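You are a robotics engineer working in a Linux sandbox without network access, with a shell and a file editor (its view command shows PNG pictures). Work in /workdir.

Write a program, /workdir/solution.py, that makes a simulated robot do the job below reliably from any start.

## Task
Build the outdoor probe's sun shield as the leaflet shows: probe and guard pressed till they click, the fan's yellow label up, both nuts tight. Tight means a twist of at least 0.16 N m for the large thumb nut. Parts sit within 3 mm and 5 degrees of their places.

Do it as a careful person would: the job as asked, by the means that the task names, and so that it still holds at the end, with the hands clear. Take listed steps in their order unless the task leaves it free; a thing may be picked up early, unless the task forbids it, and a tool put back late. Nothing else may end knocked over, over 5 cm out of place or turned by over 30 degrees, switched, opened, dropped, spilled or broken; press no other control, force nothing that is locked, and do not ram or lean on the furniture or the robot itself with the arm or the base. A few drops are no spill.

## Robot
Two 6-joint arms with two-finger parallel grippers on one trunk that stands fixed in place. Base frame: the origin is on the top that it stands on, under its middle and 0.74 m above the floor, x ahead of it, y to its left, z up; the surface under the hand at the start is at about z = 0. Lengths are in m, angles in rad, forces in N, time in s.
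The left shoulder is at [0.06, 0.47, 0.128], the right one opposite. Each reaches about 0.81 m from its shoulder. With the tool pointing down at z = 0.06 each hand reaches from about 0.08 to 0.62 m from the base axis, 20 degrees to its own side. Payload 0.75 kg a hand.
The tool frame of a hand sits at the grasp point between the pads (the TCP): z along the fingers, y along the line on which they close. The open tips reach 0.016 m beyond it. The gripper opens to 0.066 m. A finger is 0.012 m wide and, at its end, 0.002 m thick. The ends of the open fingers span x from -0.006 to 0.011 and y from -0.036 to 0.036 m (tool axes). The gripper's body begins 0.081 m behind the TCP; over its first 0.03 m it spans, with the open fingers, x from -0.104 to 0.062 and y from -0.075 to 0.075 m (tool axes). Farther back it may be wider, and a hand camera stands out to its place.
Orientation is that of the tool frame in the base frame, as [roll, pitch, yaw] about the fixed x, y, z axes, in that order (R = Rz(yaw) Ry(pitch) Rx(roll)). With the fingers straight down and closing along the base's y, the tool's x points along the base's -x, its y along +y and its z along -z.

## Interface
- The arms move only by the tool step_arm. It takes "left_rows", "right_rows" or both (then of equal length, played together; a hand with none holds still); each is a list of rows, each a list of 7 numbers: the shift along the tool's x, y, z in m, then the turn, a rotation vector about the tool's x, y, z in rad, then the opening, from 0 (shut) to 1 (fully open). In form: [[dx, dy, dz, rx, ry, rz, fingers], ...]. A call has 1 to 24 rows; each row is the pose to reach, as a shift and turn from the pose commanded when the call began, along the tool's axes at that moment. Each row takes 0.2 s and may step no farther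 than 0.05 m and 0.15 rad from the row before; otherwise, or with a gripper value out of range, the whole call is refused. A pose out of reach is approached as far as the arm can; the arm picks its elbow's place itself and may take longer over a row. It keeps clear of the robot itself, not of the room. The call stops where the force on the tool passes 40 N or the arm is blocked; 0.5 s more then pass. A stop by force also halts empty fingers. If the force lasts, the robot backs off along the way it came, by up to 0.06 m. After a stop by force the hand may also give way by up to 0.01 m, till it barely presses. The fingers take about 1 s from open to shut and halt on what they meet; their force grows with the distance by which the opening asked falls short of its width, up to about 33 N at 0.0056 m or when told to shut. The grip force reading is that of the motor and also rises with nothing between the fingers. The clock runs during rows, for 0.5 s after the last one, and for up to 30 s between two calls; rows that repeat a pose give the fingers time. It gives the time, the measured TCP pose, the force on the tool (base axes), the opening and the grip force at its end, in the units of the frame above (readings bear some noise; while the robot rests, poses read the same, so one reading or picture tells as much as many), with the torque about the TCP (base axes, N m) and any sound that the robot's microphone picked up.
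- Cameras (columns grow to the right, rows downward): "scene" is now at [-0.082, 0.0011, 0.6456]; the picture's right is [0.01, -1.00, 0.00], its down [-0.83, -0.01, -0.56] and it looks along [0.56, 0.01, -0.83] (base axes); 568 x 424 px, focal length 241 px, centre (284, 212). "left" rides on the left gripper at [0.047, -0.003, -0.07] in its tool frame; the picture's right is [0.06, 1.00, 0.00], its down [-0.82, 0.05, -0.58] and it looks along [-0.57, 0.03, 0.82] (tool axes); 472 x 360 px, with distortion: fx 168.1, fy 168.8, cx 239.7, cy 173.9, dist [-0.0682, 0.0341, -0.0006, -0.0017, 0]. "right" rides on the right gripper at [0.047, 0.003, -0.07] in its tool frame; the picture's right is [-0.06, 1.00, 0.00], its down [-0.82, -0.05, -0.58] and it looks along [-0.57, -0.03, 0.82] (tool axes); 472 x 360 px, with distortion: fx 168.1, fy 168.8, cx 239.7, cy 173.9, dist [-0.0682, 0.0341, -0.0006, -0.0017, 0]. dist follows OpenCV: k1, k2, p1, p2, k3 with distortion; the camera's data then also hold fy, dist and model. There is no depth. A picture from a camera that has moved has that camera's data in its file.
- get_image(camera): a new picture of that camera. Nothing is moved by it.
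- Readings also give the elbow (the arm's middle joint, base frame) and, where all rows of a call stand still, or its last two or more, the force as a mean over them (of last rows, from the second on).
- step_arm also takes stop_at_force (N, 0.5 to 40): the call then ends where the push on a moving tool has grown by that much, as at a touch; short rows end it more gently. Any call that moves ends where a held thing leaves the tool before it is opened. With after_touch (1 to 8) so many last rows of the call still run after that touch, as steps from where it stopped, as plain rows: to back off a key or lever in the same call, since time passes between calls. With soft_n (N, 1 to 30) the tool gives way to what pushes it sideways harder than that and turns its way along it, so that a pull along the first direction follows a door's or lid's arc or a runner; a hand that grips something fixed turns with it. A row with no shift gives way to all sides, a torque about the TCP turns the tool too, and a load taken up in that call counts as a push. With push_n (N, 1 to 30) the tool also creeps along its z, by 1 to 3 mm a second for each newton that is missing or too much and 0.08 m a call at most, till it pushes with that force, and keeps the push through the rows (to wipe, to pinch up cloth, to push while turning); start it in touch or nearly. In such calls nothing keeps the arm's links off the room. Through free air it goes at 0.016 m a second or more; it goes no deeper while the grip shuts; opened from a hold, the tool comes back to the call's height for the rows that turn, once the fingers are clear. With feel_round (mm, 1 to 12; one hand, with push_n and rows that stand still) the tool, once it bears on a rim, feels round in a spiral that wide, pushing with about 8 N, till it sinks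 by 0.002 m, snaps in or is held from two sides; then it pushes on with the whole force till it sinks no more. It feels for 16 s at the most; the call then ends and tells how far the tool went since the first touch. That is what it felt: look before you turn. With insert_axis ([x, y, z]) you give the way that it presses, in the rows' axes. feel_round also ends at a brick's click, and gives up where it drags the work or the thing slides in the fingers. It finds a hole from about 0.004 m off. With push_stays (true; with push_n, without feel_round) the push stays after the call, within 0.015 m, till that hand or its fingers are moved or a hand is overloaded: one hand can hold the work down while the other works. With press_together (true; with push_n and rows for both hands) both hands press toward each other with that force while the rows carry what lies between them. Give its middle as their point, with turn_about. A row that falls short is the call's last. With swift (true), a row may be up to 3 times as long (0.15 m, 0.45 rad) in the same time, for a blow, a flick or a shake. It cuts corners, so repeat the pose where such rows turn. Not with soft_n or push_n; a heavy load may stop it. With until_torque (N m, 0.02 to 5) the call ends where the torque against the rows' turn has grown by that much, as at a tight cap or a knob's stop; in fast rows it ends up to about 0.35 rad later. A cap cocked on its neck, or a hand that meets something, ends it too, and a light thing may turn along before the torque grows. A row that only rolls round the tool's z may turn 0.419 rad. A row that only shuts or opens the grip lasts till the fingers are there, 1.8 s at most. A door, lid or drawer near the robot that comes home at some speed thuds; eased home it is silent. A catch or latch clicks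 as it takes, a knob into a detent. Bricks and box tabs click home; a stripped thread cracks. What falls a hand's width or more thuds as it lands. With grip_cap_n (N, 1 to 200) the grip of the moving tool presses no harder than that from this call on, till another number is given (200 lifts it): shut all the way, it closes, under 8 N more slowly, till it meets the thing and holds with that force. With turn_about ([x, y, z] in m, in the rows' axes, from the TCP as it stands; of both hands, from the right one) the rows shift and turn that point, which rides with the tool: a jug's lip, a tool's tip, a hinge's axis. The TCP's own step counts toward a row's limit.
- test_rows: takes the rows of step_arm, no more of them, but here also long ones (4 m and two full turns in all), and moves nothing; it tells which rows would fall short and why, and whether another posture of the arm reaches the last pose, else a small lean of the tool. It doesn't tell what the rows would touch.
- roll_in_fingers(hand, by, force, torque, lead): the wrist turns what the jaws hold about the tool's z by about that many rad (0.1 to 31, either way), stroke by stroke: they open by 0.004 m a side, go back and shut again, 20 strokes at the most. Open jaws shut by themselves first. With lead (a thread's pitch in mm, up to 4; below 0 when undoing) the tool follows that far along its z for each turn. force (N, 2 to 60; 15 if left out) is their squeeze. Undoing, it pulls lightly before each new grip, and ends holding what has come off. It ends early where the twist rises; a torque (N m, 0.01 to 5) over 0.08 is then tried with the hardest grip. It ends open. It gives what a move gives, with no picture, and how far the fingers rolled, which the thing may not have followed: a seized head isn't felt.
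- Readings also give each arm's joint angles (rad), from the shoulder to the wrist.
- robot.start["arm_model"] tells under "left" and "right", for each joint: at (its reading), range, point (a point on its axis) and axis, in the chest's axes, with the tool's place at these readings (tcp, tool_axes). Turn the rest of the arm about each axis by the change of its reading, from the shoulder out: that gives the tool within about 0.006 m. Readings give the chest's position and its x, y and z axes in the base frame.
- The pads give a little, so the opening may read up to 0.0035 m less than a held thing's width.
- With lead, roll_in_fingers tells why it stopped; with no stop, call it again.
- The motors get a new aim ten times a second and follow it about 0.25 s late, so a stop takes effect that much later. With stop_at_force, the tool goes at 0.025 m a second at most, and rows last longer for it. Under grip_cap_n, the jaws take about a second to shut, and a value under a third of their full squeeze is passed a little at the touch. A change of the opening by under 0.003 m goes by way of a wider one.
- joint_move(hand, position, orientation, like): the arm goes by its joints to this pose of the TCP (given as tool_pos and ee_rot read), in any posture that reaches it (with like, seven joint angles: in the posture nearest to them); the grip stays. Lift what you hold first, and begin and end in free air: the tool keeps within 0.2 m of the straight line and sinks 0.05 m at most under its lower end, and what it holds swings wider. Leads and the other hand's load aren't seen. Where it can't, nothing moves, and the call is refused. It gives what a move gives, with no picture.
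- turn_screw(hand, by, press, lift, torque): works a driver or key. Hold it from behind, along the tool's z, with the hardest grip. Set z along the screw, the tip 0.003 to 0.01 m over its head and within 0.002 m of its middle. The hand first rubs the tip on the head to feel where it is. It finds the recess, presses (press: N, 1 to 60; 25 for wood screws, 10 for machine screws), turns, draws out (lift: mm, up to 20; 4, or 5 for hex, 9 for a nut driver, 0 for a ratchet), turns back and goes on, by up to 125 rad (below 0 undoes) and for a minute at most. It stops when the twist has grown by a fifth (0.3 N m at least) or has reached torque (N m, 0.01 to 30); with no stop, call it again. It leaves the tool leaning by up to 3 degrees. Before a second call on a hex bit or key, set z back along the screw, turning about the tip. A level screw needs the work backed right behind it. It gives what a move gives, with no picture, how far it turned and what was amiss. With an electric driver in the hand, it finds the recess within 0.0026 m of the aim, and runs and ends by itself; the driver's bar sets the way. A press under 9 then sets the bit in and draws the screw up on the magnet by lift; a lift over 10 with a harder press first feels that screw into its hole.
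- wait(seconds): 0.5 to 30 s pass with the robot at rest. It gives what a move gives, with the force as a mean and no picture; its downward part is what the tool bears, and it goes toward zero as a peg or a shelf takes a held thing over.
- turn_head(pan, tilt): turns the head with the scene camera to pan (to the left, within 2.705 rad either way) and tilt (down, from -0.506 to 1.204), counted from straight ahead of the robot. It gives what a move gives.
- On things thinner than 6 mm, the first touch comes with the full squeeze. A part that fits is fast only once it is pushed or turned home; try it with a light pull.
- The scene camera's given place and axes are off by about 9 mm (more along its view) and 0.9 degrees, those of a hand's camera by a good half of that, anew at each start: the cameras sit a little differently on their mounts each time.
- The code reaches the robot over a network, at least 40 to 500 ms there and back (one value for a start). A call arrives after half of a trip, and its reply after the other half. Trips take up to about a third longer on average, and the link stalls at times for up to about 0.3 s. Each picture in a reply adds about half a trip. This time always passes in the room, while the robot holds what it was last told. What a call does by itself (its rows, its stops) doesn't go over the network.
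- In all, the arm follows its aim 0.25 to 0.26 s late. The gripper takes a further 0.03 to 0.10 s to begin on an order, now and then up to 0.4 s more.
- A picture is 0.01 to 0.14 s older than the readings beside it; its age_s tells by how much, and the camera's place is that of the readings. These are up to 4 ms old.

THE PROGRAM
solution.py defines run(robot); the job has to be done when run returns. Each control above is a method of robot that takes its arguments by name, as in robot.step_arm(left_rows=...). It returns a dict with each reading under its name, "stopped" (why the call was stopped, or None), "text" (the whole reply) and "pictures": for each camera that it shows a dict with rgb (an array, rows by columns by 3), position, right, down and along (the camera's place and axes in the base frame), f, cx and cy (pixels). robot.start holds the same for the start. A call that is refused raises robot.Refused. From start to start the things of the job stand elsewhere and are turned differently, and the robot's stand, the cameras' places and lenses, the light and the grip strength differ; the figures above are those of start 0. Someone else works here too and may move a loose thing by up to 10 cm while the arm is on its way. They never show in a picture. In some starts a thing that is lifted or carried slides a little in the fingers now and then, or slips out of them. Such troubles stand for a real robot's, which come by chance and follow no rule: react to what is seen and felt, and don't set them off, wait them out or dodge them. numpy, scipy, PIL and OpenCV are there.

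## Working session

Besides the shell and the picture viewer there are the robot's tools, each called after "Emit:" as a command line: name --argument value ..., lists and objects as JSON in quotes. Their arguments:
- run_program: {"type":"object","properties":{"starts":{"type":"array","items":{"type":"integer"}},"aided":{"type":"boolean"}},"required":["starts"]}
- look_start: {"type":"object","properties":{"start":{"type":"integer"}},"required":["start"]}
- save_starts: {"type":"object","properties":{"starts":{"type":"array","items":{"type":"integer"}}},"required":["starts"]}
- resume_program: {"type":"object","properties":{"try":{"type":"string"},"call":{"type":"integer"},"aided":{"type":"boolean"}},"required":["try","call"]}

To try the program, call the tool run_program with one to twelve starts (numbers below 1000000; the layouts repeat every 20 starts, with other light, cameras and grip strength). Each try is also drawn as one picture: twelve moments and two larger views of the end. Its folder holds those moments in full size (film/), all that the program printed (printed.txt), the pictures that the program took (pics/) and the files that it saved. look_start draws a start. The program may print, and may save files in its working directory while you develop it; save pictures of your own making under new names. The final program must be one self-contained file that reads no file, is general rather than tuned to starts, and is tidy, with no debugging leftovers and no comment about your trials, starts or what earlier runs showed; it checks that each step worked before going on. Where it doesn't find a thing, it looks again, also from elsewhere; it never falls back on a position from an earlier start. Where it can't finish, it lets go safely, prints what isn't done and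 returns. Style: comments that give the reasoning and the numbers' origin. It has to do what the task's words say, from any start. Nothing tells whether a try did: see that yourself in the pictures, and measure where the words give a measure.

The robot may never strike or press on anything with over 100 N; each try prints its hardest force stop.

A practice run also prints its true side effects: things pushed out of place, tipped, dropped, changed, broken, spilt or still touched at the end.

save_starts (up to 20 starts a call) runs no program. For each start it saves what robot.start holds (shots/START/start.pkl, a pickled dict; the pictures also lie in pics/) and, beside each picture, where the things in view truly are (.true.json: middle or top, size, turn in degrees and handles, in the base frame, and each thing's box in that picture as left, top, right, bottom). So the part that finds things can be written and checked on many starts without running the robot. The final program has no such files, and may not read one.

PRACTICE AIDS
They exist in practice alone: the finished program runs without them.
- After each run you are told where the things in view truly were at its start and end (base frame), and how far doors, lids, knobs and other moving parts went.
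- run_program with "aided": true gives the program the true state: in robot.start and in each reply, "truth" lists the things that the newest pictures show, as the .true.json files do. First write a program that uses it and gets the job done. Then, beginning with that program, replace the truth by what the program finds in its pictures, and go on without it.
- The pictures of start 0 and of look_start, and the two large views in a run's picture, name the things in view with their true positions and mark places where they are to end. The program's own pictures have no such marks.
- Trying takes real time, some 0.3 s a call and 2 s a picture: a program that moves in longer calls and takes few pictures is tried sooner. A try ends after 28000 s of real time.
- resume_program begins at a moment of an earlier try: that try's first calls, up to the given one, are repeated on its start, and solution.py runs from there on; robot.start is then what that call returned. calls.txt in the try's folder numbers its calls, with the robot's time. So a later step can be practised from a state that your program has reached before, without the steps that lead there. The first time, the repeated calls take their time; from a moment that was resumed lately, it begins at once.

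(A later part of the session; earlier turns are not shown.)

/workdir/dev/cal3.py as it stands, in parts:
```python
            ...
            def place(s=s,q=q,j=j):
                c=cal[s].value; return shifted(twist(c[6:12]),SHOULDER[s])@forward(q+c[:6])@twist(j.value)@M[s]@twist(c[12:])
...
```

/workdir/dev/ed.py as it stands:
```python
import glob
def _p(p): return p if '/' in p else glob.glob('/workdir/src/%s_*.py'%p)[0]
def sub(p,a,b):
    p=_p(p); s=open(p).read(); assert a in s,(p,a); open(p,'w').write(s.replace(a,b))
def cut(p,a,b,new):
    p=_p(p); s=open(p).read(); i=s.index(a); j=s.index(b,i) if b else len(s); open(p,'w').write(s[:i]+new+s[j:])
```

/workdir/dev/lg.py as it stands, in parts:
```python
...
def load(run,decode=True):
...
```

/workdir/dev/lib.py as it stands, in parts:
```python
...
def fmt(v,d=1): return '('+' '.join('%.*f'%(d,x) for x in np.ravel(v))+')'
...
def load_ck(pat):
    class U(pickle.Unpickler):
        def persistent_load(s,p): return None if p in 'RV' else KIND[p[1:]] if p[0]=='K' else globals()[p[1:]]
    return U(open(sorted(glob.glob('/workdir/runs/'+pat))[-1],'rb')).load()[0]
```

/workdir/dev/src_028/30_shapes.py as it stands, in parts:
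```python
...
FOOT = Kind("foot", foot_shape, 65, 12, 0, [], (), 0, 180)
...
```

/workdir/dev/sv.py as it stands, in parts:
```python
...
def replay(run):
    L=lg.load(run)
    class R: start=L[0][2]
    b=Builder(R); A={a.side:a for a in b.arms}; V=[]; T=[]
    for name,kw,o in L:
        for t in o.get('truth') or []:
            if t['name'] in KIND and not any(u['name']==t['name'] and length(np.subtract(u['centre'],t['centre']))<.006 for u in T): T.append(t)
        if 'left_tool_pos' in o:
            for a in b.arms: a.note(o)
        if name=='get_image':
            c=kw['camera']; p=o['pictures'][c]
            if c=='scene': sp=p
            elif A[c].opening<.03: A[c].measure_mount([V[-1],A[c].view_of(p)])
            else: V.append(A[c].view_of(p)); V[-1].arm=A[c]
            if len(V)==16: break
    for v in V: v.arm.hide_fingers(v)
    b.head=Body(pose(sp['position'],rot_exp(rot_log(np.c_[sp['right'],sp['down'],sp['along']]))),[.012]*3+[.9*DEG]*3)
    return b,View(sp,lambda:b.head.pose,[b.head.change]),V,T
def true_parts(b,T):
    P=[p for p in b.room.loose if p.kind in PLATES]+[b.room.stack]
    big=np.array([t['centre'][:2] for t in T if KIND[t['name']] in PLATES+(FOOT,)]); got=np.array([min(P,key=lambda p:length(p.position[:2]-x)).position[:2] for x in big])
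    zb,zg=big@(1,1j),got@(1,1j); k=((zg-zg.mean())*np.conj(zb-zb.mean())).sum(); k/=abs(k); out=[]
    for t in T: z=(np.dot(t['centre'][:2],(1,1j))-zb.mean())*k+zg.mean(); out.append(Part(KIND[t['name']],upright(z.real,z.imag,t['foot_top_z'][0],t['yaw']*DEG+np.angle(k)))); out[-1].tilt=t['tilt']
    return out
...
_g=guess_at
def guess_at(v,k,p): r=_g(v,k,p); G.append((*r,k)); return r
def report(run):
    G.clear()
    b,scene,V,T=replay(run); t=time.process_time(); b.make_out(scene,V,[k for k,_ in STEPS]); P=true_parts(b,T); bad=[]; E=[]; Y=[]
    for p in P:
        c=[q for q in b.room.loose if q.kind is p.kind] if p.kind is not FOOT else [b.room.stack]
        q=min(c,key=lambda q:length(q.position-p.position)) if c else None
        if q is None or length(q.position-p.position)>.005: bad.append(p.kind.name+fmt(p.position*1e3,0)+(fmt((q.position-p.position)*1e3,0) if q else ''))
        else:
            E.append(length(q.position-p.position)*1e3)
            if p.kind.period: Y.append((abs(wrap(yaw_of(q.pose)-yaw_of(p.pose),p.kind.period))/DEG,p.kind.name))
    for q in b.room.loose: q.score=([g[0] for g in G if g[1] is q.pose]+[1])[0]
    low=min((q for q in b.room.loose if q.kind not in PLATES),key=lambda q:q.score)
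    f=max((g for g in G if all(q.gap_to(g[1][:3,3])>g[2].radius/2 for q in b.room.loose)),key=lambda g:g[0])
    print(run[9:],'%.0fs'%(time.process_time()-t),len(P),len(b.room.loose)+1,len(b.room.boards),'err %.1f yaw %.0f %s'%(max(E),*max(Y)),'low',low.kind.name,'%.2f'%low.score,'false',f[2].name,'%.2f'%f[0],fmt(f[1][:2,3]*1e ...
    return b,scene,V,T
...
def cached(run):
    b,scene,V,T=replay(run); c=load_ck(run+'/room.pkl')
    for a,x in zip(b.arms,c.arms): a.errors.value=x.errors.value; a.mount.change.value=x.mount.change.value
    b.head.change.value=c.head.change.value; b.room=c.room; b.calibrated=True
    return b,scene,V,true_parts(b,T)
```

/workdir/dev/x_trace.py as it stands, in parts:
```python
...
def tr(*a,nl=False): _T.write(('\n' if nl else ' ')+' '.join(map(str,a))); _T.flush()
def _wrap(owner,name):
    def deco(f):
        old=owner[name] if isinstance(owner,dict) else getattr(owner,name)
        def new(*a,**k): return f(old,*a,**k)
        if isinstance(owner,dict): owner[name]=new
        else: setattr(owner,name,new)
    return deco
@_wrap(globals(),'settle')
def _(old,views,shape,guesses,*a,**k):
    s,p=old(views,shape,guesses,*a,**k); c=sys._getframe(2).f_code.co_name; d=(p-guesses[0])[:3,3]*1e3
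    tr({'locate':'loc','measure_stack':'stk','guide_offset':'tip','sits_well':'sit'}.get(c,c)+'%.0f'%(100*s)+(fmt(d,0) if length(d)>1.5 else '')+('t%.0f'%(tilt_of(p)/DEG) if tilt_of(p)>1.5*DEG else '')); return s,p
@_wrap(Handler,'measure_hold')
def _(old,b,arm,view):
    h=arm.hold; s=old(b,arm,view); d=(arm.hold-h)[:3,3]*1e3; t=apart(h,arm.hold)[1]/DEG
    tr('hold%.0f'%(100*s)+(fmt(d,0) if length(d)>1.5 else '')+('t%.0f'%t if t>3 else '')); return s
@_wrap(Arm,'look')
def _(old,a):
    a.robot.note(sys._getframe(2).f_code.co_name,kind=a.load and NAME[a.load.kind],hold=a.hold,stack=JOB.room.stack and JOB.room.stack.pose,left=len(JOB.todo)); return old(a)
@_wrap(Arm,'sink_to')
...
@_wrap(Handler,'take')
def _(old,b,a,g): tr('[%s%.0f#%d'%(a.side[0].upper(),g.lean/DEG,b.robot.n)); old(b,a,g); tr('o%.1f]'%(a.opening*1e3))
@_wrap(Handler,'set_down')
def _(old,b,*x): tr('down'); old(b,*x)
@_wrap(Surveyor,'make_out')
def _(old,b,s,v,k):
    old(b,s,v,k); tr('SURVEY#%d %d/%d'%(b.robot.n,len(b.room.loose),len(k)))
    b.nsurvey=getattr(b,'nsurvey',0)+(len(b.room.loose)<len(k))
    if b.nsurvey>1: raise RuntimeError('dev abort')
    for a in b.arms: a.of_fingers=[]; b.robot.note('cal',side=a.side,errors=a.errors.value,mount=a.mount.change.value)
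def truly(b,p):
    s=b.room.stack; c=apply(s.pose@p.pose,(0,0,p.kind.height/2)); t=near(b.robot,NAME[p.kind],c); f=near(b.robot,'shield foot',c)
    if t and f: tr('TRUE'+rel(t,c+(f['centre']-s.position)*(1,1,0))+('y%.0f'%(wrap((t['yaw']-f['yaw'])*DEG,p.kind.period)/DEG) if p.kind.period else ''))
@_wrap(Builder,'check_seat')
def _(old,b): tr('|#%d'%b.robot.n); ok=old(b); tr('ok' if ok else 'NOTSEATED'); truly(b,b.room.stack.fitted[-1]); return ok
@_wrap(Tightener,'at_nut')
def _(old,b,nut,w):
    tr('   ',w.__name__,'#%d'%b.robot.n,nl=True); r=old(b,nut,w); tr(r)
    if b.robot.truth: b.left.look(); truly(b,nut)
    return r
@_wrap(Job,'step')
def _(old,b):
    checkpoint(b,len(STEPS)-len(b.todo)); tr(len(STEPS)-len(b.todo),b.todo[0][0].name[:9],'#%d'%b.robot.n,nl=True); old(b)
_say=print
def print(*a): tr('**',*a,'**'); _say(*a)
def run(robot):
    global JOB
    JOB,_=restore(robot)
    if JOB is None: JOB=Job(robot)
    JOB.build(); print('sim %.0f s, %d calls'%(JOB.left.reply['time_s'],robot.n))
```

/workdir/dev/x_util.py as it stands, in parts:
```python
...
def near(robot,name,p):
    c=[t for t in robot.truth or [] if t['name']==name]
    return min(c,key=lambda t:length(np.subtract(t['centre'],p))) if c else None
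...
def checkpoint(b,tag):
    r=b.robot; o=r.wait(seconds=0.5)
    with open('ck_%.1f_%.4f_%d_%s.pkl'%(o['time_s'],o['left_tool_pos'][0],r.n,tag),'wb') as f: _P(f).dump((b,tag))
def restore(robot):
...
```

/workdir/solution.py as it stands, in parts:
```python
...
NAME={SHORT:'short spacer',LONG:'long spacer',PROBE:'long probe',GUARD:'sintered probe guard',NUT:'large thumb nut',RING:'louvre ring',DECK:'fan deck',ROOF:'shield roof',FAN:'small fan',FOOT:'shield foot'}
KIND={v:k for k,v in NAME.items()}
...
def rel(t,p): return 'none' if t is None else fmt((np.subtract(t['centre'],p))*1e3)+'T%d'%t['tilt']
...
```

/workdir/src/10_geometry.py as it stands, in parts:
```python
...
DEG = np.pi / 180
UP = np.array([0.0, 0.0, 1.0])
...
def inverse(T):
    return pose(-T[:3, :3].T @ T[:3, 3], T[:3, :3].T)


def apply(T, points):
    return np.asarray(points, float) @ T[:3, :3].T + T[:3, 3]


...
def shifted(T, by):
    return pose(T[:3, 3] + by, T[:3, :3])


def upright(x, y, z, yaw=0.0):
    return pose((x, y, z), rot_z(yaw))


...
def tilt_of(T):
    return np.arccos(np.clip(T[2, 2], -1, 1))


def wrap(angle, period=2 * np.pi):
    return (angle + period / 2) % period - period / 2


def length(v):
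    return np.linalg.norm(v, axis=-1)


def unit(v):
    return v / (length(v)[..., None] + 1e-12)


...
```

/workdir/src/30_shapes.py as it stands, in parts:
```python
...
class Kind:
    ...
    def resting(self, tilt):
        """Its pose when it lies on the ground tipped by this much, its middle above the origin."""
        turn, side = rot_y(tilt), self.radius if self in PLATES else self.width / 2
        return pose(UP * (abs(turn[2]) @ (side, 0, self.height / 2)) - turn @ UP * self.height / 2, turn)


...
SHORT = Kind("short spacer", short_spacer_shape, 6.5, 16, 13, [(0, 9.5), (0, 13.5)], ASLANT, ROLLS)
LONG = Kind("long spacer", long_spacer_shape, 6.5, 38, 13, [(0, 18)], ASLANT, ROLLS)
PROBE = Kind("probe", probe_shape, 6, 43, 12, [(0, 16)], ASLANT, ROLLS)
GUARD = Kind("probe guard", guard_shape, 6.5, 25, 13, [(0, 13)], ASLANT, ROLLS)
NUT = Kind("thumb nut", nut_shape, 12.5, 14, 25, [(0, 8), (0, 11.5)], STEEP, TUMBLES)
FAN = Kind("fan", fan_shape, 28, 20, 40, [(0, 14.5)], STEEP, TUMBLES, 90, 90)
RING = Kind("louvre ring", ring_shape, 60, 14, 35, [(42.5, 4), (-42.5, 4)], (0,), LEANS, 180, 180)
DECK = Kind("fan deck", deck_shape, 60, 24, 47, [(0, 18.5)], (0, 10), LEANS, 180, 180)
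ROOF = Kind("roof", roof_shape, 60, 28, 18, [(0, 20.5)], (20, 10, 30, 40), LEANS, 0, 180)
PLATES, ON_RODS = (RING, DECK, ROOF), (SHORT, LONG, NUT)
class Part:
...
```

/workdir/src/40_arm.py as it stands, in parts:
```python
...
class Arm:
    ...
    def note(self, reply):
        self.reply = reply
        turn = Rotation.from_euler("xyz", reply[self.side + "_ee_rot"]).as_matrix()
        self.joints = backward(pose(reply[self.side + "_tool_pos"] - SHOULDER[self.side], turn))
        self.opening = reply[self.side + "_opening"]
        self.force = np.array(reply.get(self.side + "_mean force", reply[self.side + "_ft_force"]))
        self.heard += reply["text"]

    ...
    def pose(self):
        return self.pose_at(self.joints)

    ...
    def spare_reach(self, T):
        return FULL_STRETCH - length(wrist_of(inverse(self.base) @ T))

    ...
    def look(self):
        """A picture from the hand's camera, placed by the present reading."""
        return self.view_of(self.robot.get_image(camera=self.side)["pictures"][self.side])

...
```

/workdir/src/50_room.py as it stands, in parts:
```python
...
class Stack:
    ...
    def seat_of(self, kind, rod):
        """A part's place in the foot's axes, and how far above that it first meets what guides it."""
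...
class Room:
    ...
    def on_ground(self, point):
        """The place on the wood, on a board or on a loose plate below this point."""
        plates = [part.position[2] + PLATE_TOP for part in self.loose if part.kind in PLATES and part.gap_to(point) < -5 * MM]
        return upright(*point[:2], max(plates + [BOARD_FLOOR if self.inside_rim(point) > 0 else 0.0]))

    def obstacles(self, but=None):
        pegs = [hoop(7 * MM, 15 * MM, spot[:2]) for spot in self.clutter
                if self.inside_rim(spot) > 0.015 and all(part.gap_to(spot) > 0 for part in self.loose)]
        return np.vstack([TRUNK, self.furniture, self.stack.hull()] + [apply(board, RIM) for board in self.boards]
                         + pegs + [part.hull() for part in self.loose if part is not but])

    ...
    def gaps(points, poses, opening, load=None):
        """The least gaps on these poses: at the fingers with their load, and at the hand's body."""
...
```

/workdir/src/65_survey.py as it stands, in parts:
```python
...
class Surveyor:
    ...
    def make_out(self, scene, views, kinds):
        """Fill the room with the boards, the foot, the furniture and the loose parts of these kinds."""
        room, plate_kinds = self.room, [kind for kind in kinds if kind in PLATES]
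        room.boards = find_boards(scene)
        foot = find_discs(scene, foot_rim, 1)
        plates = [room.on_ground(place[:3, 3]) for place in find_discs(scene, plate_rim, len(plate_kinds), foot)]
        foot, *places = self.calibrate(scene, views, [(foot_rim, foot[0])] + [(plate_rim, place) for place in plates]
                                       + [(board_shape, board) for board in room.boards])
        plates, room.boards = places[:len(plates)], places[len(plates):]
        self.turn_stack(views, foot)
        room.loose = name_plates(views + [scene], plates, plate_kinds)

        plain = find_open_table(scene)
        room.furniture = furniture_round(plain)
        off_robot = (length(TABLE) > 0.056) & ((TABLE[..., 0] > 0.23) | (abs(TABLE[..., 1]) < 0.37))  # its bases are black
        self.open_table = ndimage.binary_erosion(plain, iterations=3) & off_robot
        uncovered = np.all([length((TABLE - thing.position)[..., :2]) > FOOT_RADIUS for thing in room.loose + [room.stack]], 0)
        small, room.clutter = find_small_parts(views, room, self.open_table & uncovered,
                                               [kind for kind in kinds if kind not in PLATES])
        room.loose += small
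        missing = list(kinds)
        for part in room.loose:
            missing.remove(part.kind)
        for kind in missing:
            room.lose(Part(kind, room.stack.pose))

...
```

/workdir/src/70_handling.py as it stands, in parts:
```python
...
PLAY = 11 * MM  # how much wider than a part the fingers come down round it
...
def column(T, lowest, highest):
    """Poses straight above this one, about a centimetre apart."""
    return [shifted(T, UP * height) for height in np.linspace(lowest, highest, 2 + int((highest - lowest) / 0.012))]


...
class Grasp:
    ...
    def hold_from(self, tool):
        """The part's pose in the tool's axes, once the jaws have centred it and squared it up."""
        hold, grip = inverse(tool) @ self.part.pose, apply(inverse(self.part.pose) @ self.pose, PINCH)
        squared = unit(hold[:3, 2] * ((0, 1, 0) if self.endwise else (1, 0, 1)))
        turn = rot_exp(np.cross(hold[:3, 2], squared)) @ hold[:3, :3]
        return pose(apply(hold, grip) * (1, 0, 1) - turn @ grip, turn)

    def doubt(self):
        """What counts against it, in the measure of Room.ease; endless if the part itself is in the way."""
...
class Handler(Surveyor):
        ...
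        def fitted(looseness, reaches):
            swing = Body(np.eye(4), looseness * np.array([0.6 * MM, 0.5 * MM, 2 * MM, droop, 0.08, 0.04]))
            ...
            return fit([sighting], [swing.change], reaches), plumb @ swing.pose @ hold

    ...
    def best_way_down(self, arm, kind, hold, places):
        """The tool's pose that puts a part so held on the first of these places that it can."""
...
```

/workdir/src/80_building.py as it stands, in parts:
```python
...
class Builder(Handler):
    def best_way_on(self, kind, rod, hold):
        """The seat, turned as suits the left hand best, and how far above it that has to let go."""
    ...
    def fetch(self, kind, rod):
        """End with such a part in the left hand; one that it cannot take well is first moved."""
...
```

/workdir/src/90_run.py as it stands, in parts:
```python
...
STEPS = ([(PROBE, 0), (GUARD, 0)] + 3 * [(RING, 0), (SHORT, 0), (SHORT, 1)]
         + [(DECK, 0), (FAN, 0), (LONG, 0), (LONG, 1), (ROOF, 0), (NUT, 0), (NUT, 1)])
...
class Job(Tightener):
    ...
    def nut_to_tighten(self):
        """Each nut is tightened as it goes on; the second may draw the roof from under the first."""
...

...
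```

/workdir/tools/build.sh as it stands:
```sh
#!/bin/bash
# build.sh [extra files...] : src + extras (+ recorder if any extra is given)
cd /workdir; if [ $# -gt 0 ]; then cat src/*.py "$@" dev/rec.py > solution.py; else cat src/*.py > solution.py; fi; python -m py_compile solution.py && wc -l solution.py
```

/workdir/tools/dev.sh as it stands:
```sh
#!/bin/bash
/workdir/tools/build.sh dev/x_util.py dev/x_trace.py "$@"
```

```bash
cd /workdir; kill -- -$(cat /tmp/bash_jobs.1000/4839180adf1b/pid); python - <<'E'
exec(open('dev/ed.py').read())
p='dev/x_trace.py'
sub(p,"""    h=arm.hold; s=old(b,arm,view); d=""","""    h=arm.hold; _F.clear(); s=old(b,arm,view); d=""")
sub(p,"tr('hold%.0f'%(100*s)+","tr('hold%.0f'%(100*_F[0])+('/%.0f'%(100*_F[1]) if _F[1]>_F[0]+.08 else '')+")
sub(p,"@_wrap(globals(),'settle')","""_F=[]
@_wrap(globals(),'fit')
def _(old,*a,**k): _F.append(old(*a,**k)); return _F[-1]
@_wrap(globals(),'settle')""")
sub(p,"d=(p-guesses[0])[:3,3]*1e3\n","d=(p-guesses[0])[:3,3]*1e3\n    if c in ('match_fallen','take_stock'): return s,p\n")
sub(p,"left=len(JOB.todo)","done=len(JOB.room.stack.fitted)")
sub(p,"def _(old,b,*x): tr('down'); old(b,*x)","def _(old,b,*x): tr('down'); p=old(b,*x); tr('@'+fmt(p.middle*1e3,0)+'t%.0f'%(tilt_of(p.pose)/DEG)*int(p.tipped)); return p")
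sub(p,"tr('[%s%.0f#%d'%(a.side[0].upper(),g.lean/DEG,b.robot.n))","tr('[%s%.0f%s#%d'%(a.side[0].upper(),g.lean/DEG,'e'*int(g.endwise),b.robot.n))")
cut(p,"@_wrap(Surveyor,'make_out')",None,'''@_wrap(Surveyor,'make_out')
def _(old,b,s,v,k):
    old(b,s,v,k); tr('SURVEY#%d %d/%d'%(b.robot.n,len(b.room.loose),len(k)))
    for a in b.arms: a.of_fingers=[]; b.robot.note('cal',side=a.side,errors=a.errors.value,mount=a.mount.change.value)
@_wrap(Surveyor,'look_again')
def _(old,b):
    b.nsurvey=getattr(b,'nsurvey',0)+1
    if b.nsurvey>MAXAGAIN: raise RuntimeError('dev abort')
    tr('AGAIN#%d'%b.robot.n); old(b)
MAXAGAIN=4
@_wrap(Handler,'examine')
def _(old,b,a,p): tr('EXAM#%d'%b.robot.n); old(b,a,p)
_M=[]
@_wrap(globals(),'match_fallen')
def _(old,*a): r=old(*a); _M.extend(r); return r
@_wrap(Surveyor,'seek')
def _(old,b,p,*a):
    _M.clear(); ok=old(b,p,*a); s=[m[0] for m in _M if m[1] is p.pose] or [max([m[0] for m in _M]+[0])]
    tr('SEEK',p.kind.name[:5],'%.2f'%s[0],fmt(p.middle*1e3,0)+'t%.0f'%(tilt_of(p.pose)/DEG) if ok else 'NONE','true'+rel(near(b.robot,NAME[p.kind],p.middle),p.middle)); return ok
def truly(b,p):
    s=b.room.stack; c=apply(s.pose@p.pose,(0,0,p.kind.height/2)); t=near(b.robot,NAME[p.kind],c); f=near(b.robot,'shield foot',c)
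    if t and f: tr('TRUE'+rel(t,c+(f['centre']-s.position)*(1,1,0))+('y%.0f'%(wrap((t['yaw']-f['yaw'])*DEG,p.kind.period)/DEG) if p.kind.period else ''))
@_wrap(Builder,'check_seat')
def _(old,b):
    tr('|#%d'%b.robot.n); p=b.room.stack.fitted[-1]
    try: old(b); tr('ok')
    finally: truly(b,p)
@_wrap(Tightener,'at_nut')
def _(old,b,nut,w):
    tr('   ',w.__name__,'#%d'%b.robot.n,nl=True); r=old(b,nut,w); tr(r)
    if b.robot.truth: b.left.look(); truly(b,nut)
    return r
@_wrap(Job,'next_step')
def _(old,b):
    n=len(b.room.stack.fitted)
    if b.open_table is not None: checkpoint(b,n)
    tr(n,'tighten' if b.nut_to_tighten() else STEPS[n][0].name[:9],'#%d'%b.robot.n,nl=True); old(b)
_say=print
def print(*a): tr('**',*a,'**'); _say(*[str(x)[:70] for x in a])
_Job=Job; _run0=run
def run(robot):
    global JOB,Job
    JOB,_=restore(robot)
    if JOB is None: JOB=Job(robot)
    def Job(robot):
        global Job
        Job=_Job; return JOB
    _run0(robot); print('sim %.0f s, %d calls'%(JOB.left.reply['time_s'],robot.n))
''')
p='dev/sv.py'
sub(p,"if t['name'] in KIND and not","if t['name'] in KIND and not")
sub(p,"P=[p for p in b.room.loose if p.kind in PLATES]+[b.room.stack]","P=[p for p in b.room.loose if p.kind in PLATES]")
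sub(p,"PLATES+(FOOT,)","PLATES")
sub(p,"def guess_at(v,k,p): r=_g(v,k,p)","def guess_at(v,k,p,h): r=_g(v,k,p,h)")
sub(p," if p.kind is not FOOT else [b.room.stack]","")
sub(p,"; b.calibrated=True","; b.open_table=c.open_table")
E
export OMP_NUM_THREADS=1; (python dev/sv.py runs/024_start10{0,1,2} > /tmp/o1 2>&1 &  python dev/sv.py runs/024_start10{3,4,5} > /tmp/o2 2>&1; wait); cat /tmp/o1 /tmp/o2; cat dev/plan.py
```

```text
100 21s 18 19 2 err 1.4 yaw 2 fan low probe guard 0.74 false probe 0.48 (101 370) [] []
101 21s 17 19 2 err 1.6 yaw 5 fan low long spacer 0.65 false probe 0.50 (26 -371) [] []
102 22s 18 19 2 err 2.7 yaw 2 fan low thumb nut 0.86 false probe 0.50 (35 -367) [] []
rss 177
103 21s 18 19 2 err 1.8 yaw 2 louvre ring low long spacer 0.62 false probe 0.48 (107 -371) [] []
104 21s 18 19 2 err 2.5 yaw 5 fan low short spacer 0.78 false probe 0.49 (28 -371) [] []
105 22s 18 19 2 err 2.0 yaw 4 fan low long spacer 0.73 false probe 0.45 (107 369) [] []
rss 177
# offline feasibility: plays the whole job on a surveyed room without a robot
exec(open('/workdir/dev/lib.py').read())
for r in sys.argv[1:]:
    b=load_ck(os.path.basename(r)+'/room.pkl'); out=[]; t=time.process_time(); room=b.room
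    def take(arm,g):
        k=g.part.kind; gp=room.gaps(room.obstacles(but=g.part),column(g.pose,0,.03),k.width+PLAY)[0]; sp=arm.spare_reach(g.pose)
        out.append(('' if arm is b.left else 'R')+('/%.0f'%(g.lean/DEG) if g.lean!=k.leans[0] and arm is b.left or g.lean>.6 else '')+('^' if g.doubt()>0 else '')+('g%.1f'%(gp*1e3) if gp<.002 else '')+('s%.0f'%(sp*1e3) if sp<.025 else ''))
        arm.load,arm.hold=g.part,g.hold_from(g.pose); room.loose.remove(g.part)
    def set_down(arm,places):
        arm.load.pose=b.best_way_down(arm,arm.load.kind,arm.hold,places)@arm.hold; room.loose.append(arm.load); arm.load=None; out.append('>')
    b.take,b.set_down=take,set_down
    for kind,rod in STEPS:
        out.append(' '+NAME[kind].split()[-1][:2] if kind not in (SHORT,LONG) else ' '+kind.name[0].upper())
        try: b.fetch(kind,rod); seat,short=b.best_way_on(kind,rod,b.left.hold); sp=b.left.spare_reach(shifted(room.stack.pose@seat@inverse(b.left.hold),UP*b.seat_of(kind,rod)[1])); out.append(('+%.0f'%(short*1e3) if short else '')+('e%.0f'%(sp*1e3) if sp<.03 else ''))
        except Setback as e: out.append('FAIL'+''.join(fmt(p.position*1e3,0) for p in room.loose if p.kind is kind)); seat=b.seat_of(kind,rod)[0]
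        room.stack.add(Part(kind,seat),rod)
    print(r[14:],'%.0fs'%(time.process_time()-t),''.join(out),flush=True)
```

```bash
cd /workdir; cat > dev/plan.py <<'E'
# offline feasibility: plays the whole job on a surveyed room without a robot
exec(open('/workdir/dev/lib.py').read())
def fake(b,out):
    room=b.room; room.stack.measured=True
    def take(arm,g):
        k=g.part.kind; gp=room.gaps(room.obstacles(but=g.part),column(g.pose,0,.03),g.width+PLAY)[0]; sp=arm.spare_reach(g.pose)
        out.append(('' if arm is b.left else 'R')+('/%.0f'%(g.lean/DEG) if g.lean!=k.leans[0] and arm is b.left or g.lean>.6 else '')+'e'*int(g.endwise)+('^' if g.doubt()>1e-4 else '')+('g%.1f'%(gp*1e3) if gp<.002 else '')+('s%.0f'%(sp*1e3) if sp<.025 else ''))
        arm.load,arm.width,arm.hold=g.part,g.width,g.hold_from(g.pose); room.loose.remove(g.part)
    def set_down(arm,places):
        kind=arm.load.kind; place=b.best_way_down(arm,kind,arm.hold,places)@arm.hold; out.append('>'+'t%.0f'%(tilt_of(place)/DEG)*int(tilt_of(place)>.1))
        if kind in PLATES and tilt_of(place)>45*DEG: place=room.on_ground(place[:3,3]-.035*unit(place[:3,2]*(1,1,0)))
        room.loose.append(Part(kind,place)); arm.load=None; return room.loose[-1]
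    b.take,b.set_down=take,set_down
def step(b,out,kind,rod):
    room=b.room; out.append(' '+NAME[kind].split()[-1][:2] if kind not in (SHORT,LONG) else ' '+kind.name[0].upper())
    try: b.fetch(kind,rod); seat,short=b.best_way_on(kind,rod,b.left.hold); sp=b.left.spare_reach(shifted(room.stack.pose@seat@inverse(b.left.hold),UP*room.stack.seat_of(kind,rod)[1])); out.append(('+%.0f'%(short*1e3) if short else '')+('e%.0f'%(sp*1e3) if sp<.03 else ''))
    except Setback as e: out.append('FAIL'+''.join(fmt(p.position*1e3,0) for p in room.loose+room.lost if p.kind is kind)); seat=room.stack.seat_of(kind,rod)[0]
    return Part(kind,seat)
if sys.argv[0].endswith('plan.py'):
  for r in sys.argv[1:]:
    b=load_ck(os.path.basename(r)+'/room.pkl'); out=[]; t=time.process_time(); fake(b,out)
    for kind,rod in STEPS: b.room.stack.fitted.append(step(b,out,kind,rod))
    print(r[14:],'%.0fs'%(time.process_time()-t),''.join(out),flush=True)
E
cat > dev/plan2.py <<'E'
# offline feasibility of fallen parts
exec(open('/workdir/dev/plan.py').read())
rnd=np.random.default_rng(int(sys.argv[1]))
for kind,tilt in ((PROBE,90),(GUARD,90),(SHORT,90),(LONG,90),(NUT,90),(NUT,180),(FAN,90),(FAN,180),(RING,180),(RING,165),(RING,15),(DECK,15),(ROOF,15)):
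    out=[]; t=time.process_time()
    for r in sys.argv[2:]:
        b=load_ck(os.path.basename(r)+'/room.pkl'); fake(b,out); room=b.room
        room.loose=[p for p in room.loose if p.kind is not kind]; P=room.obstacles()
        while True:
            s=np.r_[rnd.uniform(.12,.48),rnd.uniform(-.25,.35),0]
            if length((P-s)[:,:2]).min()>max(kind.radius,kind.height/2)+.012: break
        room.loose.append(Part(kind,room.on_ground(s)@upright(0,0,0,rnd.uniform(0,6.28))@kind.resting(tilt*DEG))); o=len(out); step(b,out,kind,0); out[o]=' | '
    print(kind.name,tilt,'%.0fs'%(time.process_time()-t),''.join(out),flush=True)
E
export OMP_NUM_THREADS=1; (timeout 500 python dev/plan.py runs/024_start10{0,1,2,3,4,5} > /tmp/o1 2>&1 &  timeout 500 python dev/plan2.py 0 runs/024_start10{3,4,5} > /tmp/o2 2>&1; wait); cat /tmp/o1 /tmp/o2
python - <<'E'
import json,glob
for s in range(20):
    T=json.load(open(glob.glob(f'/workdir/shots/{s}/pics/*scene.true.json')[0])); T=T if isinstance(T,list) else T.get('things',T)
    print([(s,t['name'],t['centre']) for t in T if t['centre'][0]<.25 and abs(t['centre'][1])>.33],end='')
E
```

```text
100 55s  pr/42 gu ri+15 S+10 S+10 ri+20 S/42^g1.4 S/36+5 ri+5 SR>+5 SR> de fa/10 LR>+10 LR/40g0.4>+5 ro/30 nu nu/20
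101 61s  pr gu ri+15 S+10 S+10 ri+20 S+5 SR> ri+5 SR>+5 SRg0.3> de fa/10 L/36+10 LR>+5 ro/40 nu/10 nuR>
102 45s  pr gu ri+15 S+10 S+10 ri+20 S S/42 ri+5 SR>+5 SR>+5 de fa/20 L+10 L/36+5 ro/30 nu/20 nuR>
103 80s  pr guR> ri+15 S+10 S+10 ri+20 S+5 S+5 ri+5 SR> SR>+5 dee29 faR> LR>+10 LR>+5 roR> nuR>/10 nuR>
104 66s  prR> gu ri+15 S+10 S/36+5 ri+20 SR>+5 SR> ri+5 SR>+5 SR> de fa L+10 LR>+5 ro/40 nu/10 nuR>
105 37s  pr gu/36 ri+15 S+10 S+10 ri+20 Sg1.4+5 S ri+5 S+5 S/36+5 de faR> L+10 L/20g1.3>+5 ro/40 nuR> nuR>
probe 90 60s  | R>t90R> | /50> | /-30>
probe guard 90 58s  | R/50> | R/50> | R>t90/50>
short spacer 90 96s  | R>t90/50>+15 | R/50>+15 | R/50>+15
long spacer 90 40s  | R>+5 | /-30>+5 | /-30>+5
thumb nut 90 67s  | R/50>/10 | /-40> | R/50>
thumb nut 180 137s  | /50>t90/50>/10 | /50>t90/-40> | /50>t90/50>
[][][][(3, 'long spacer', [0.215, -0.336, 0.019])][][][][][][][][][][][][][][][][]
```

```bash
cd /workdir; python - <<'E'
exec(open('dev/ed.py').read())
sub('65',"< 0.37))","< 0.36))")
E
tools/dev.sh; sed -i 's/for kind,tilt in ((PROBE,90).*(FAN,90)/for kind,tilt in ((FAN,90)/' dev/plan2.py; (OMP_NUM_THREADS=1 nohup nice python dev/plan2.py 0 runs/024_start10{3,4,5} > /tmp/o2 2>&1 &)
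```

```text
2239 solution.py
```

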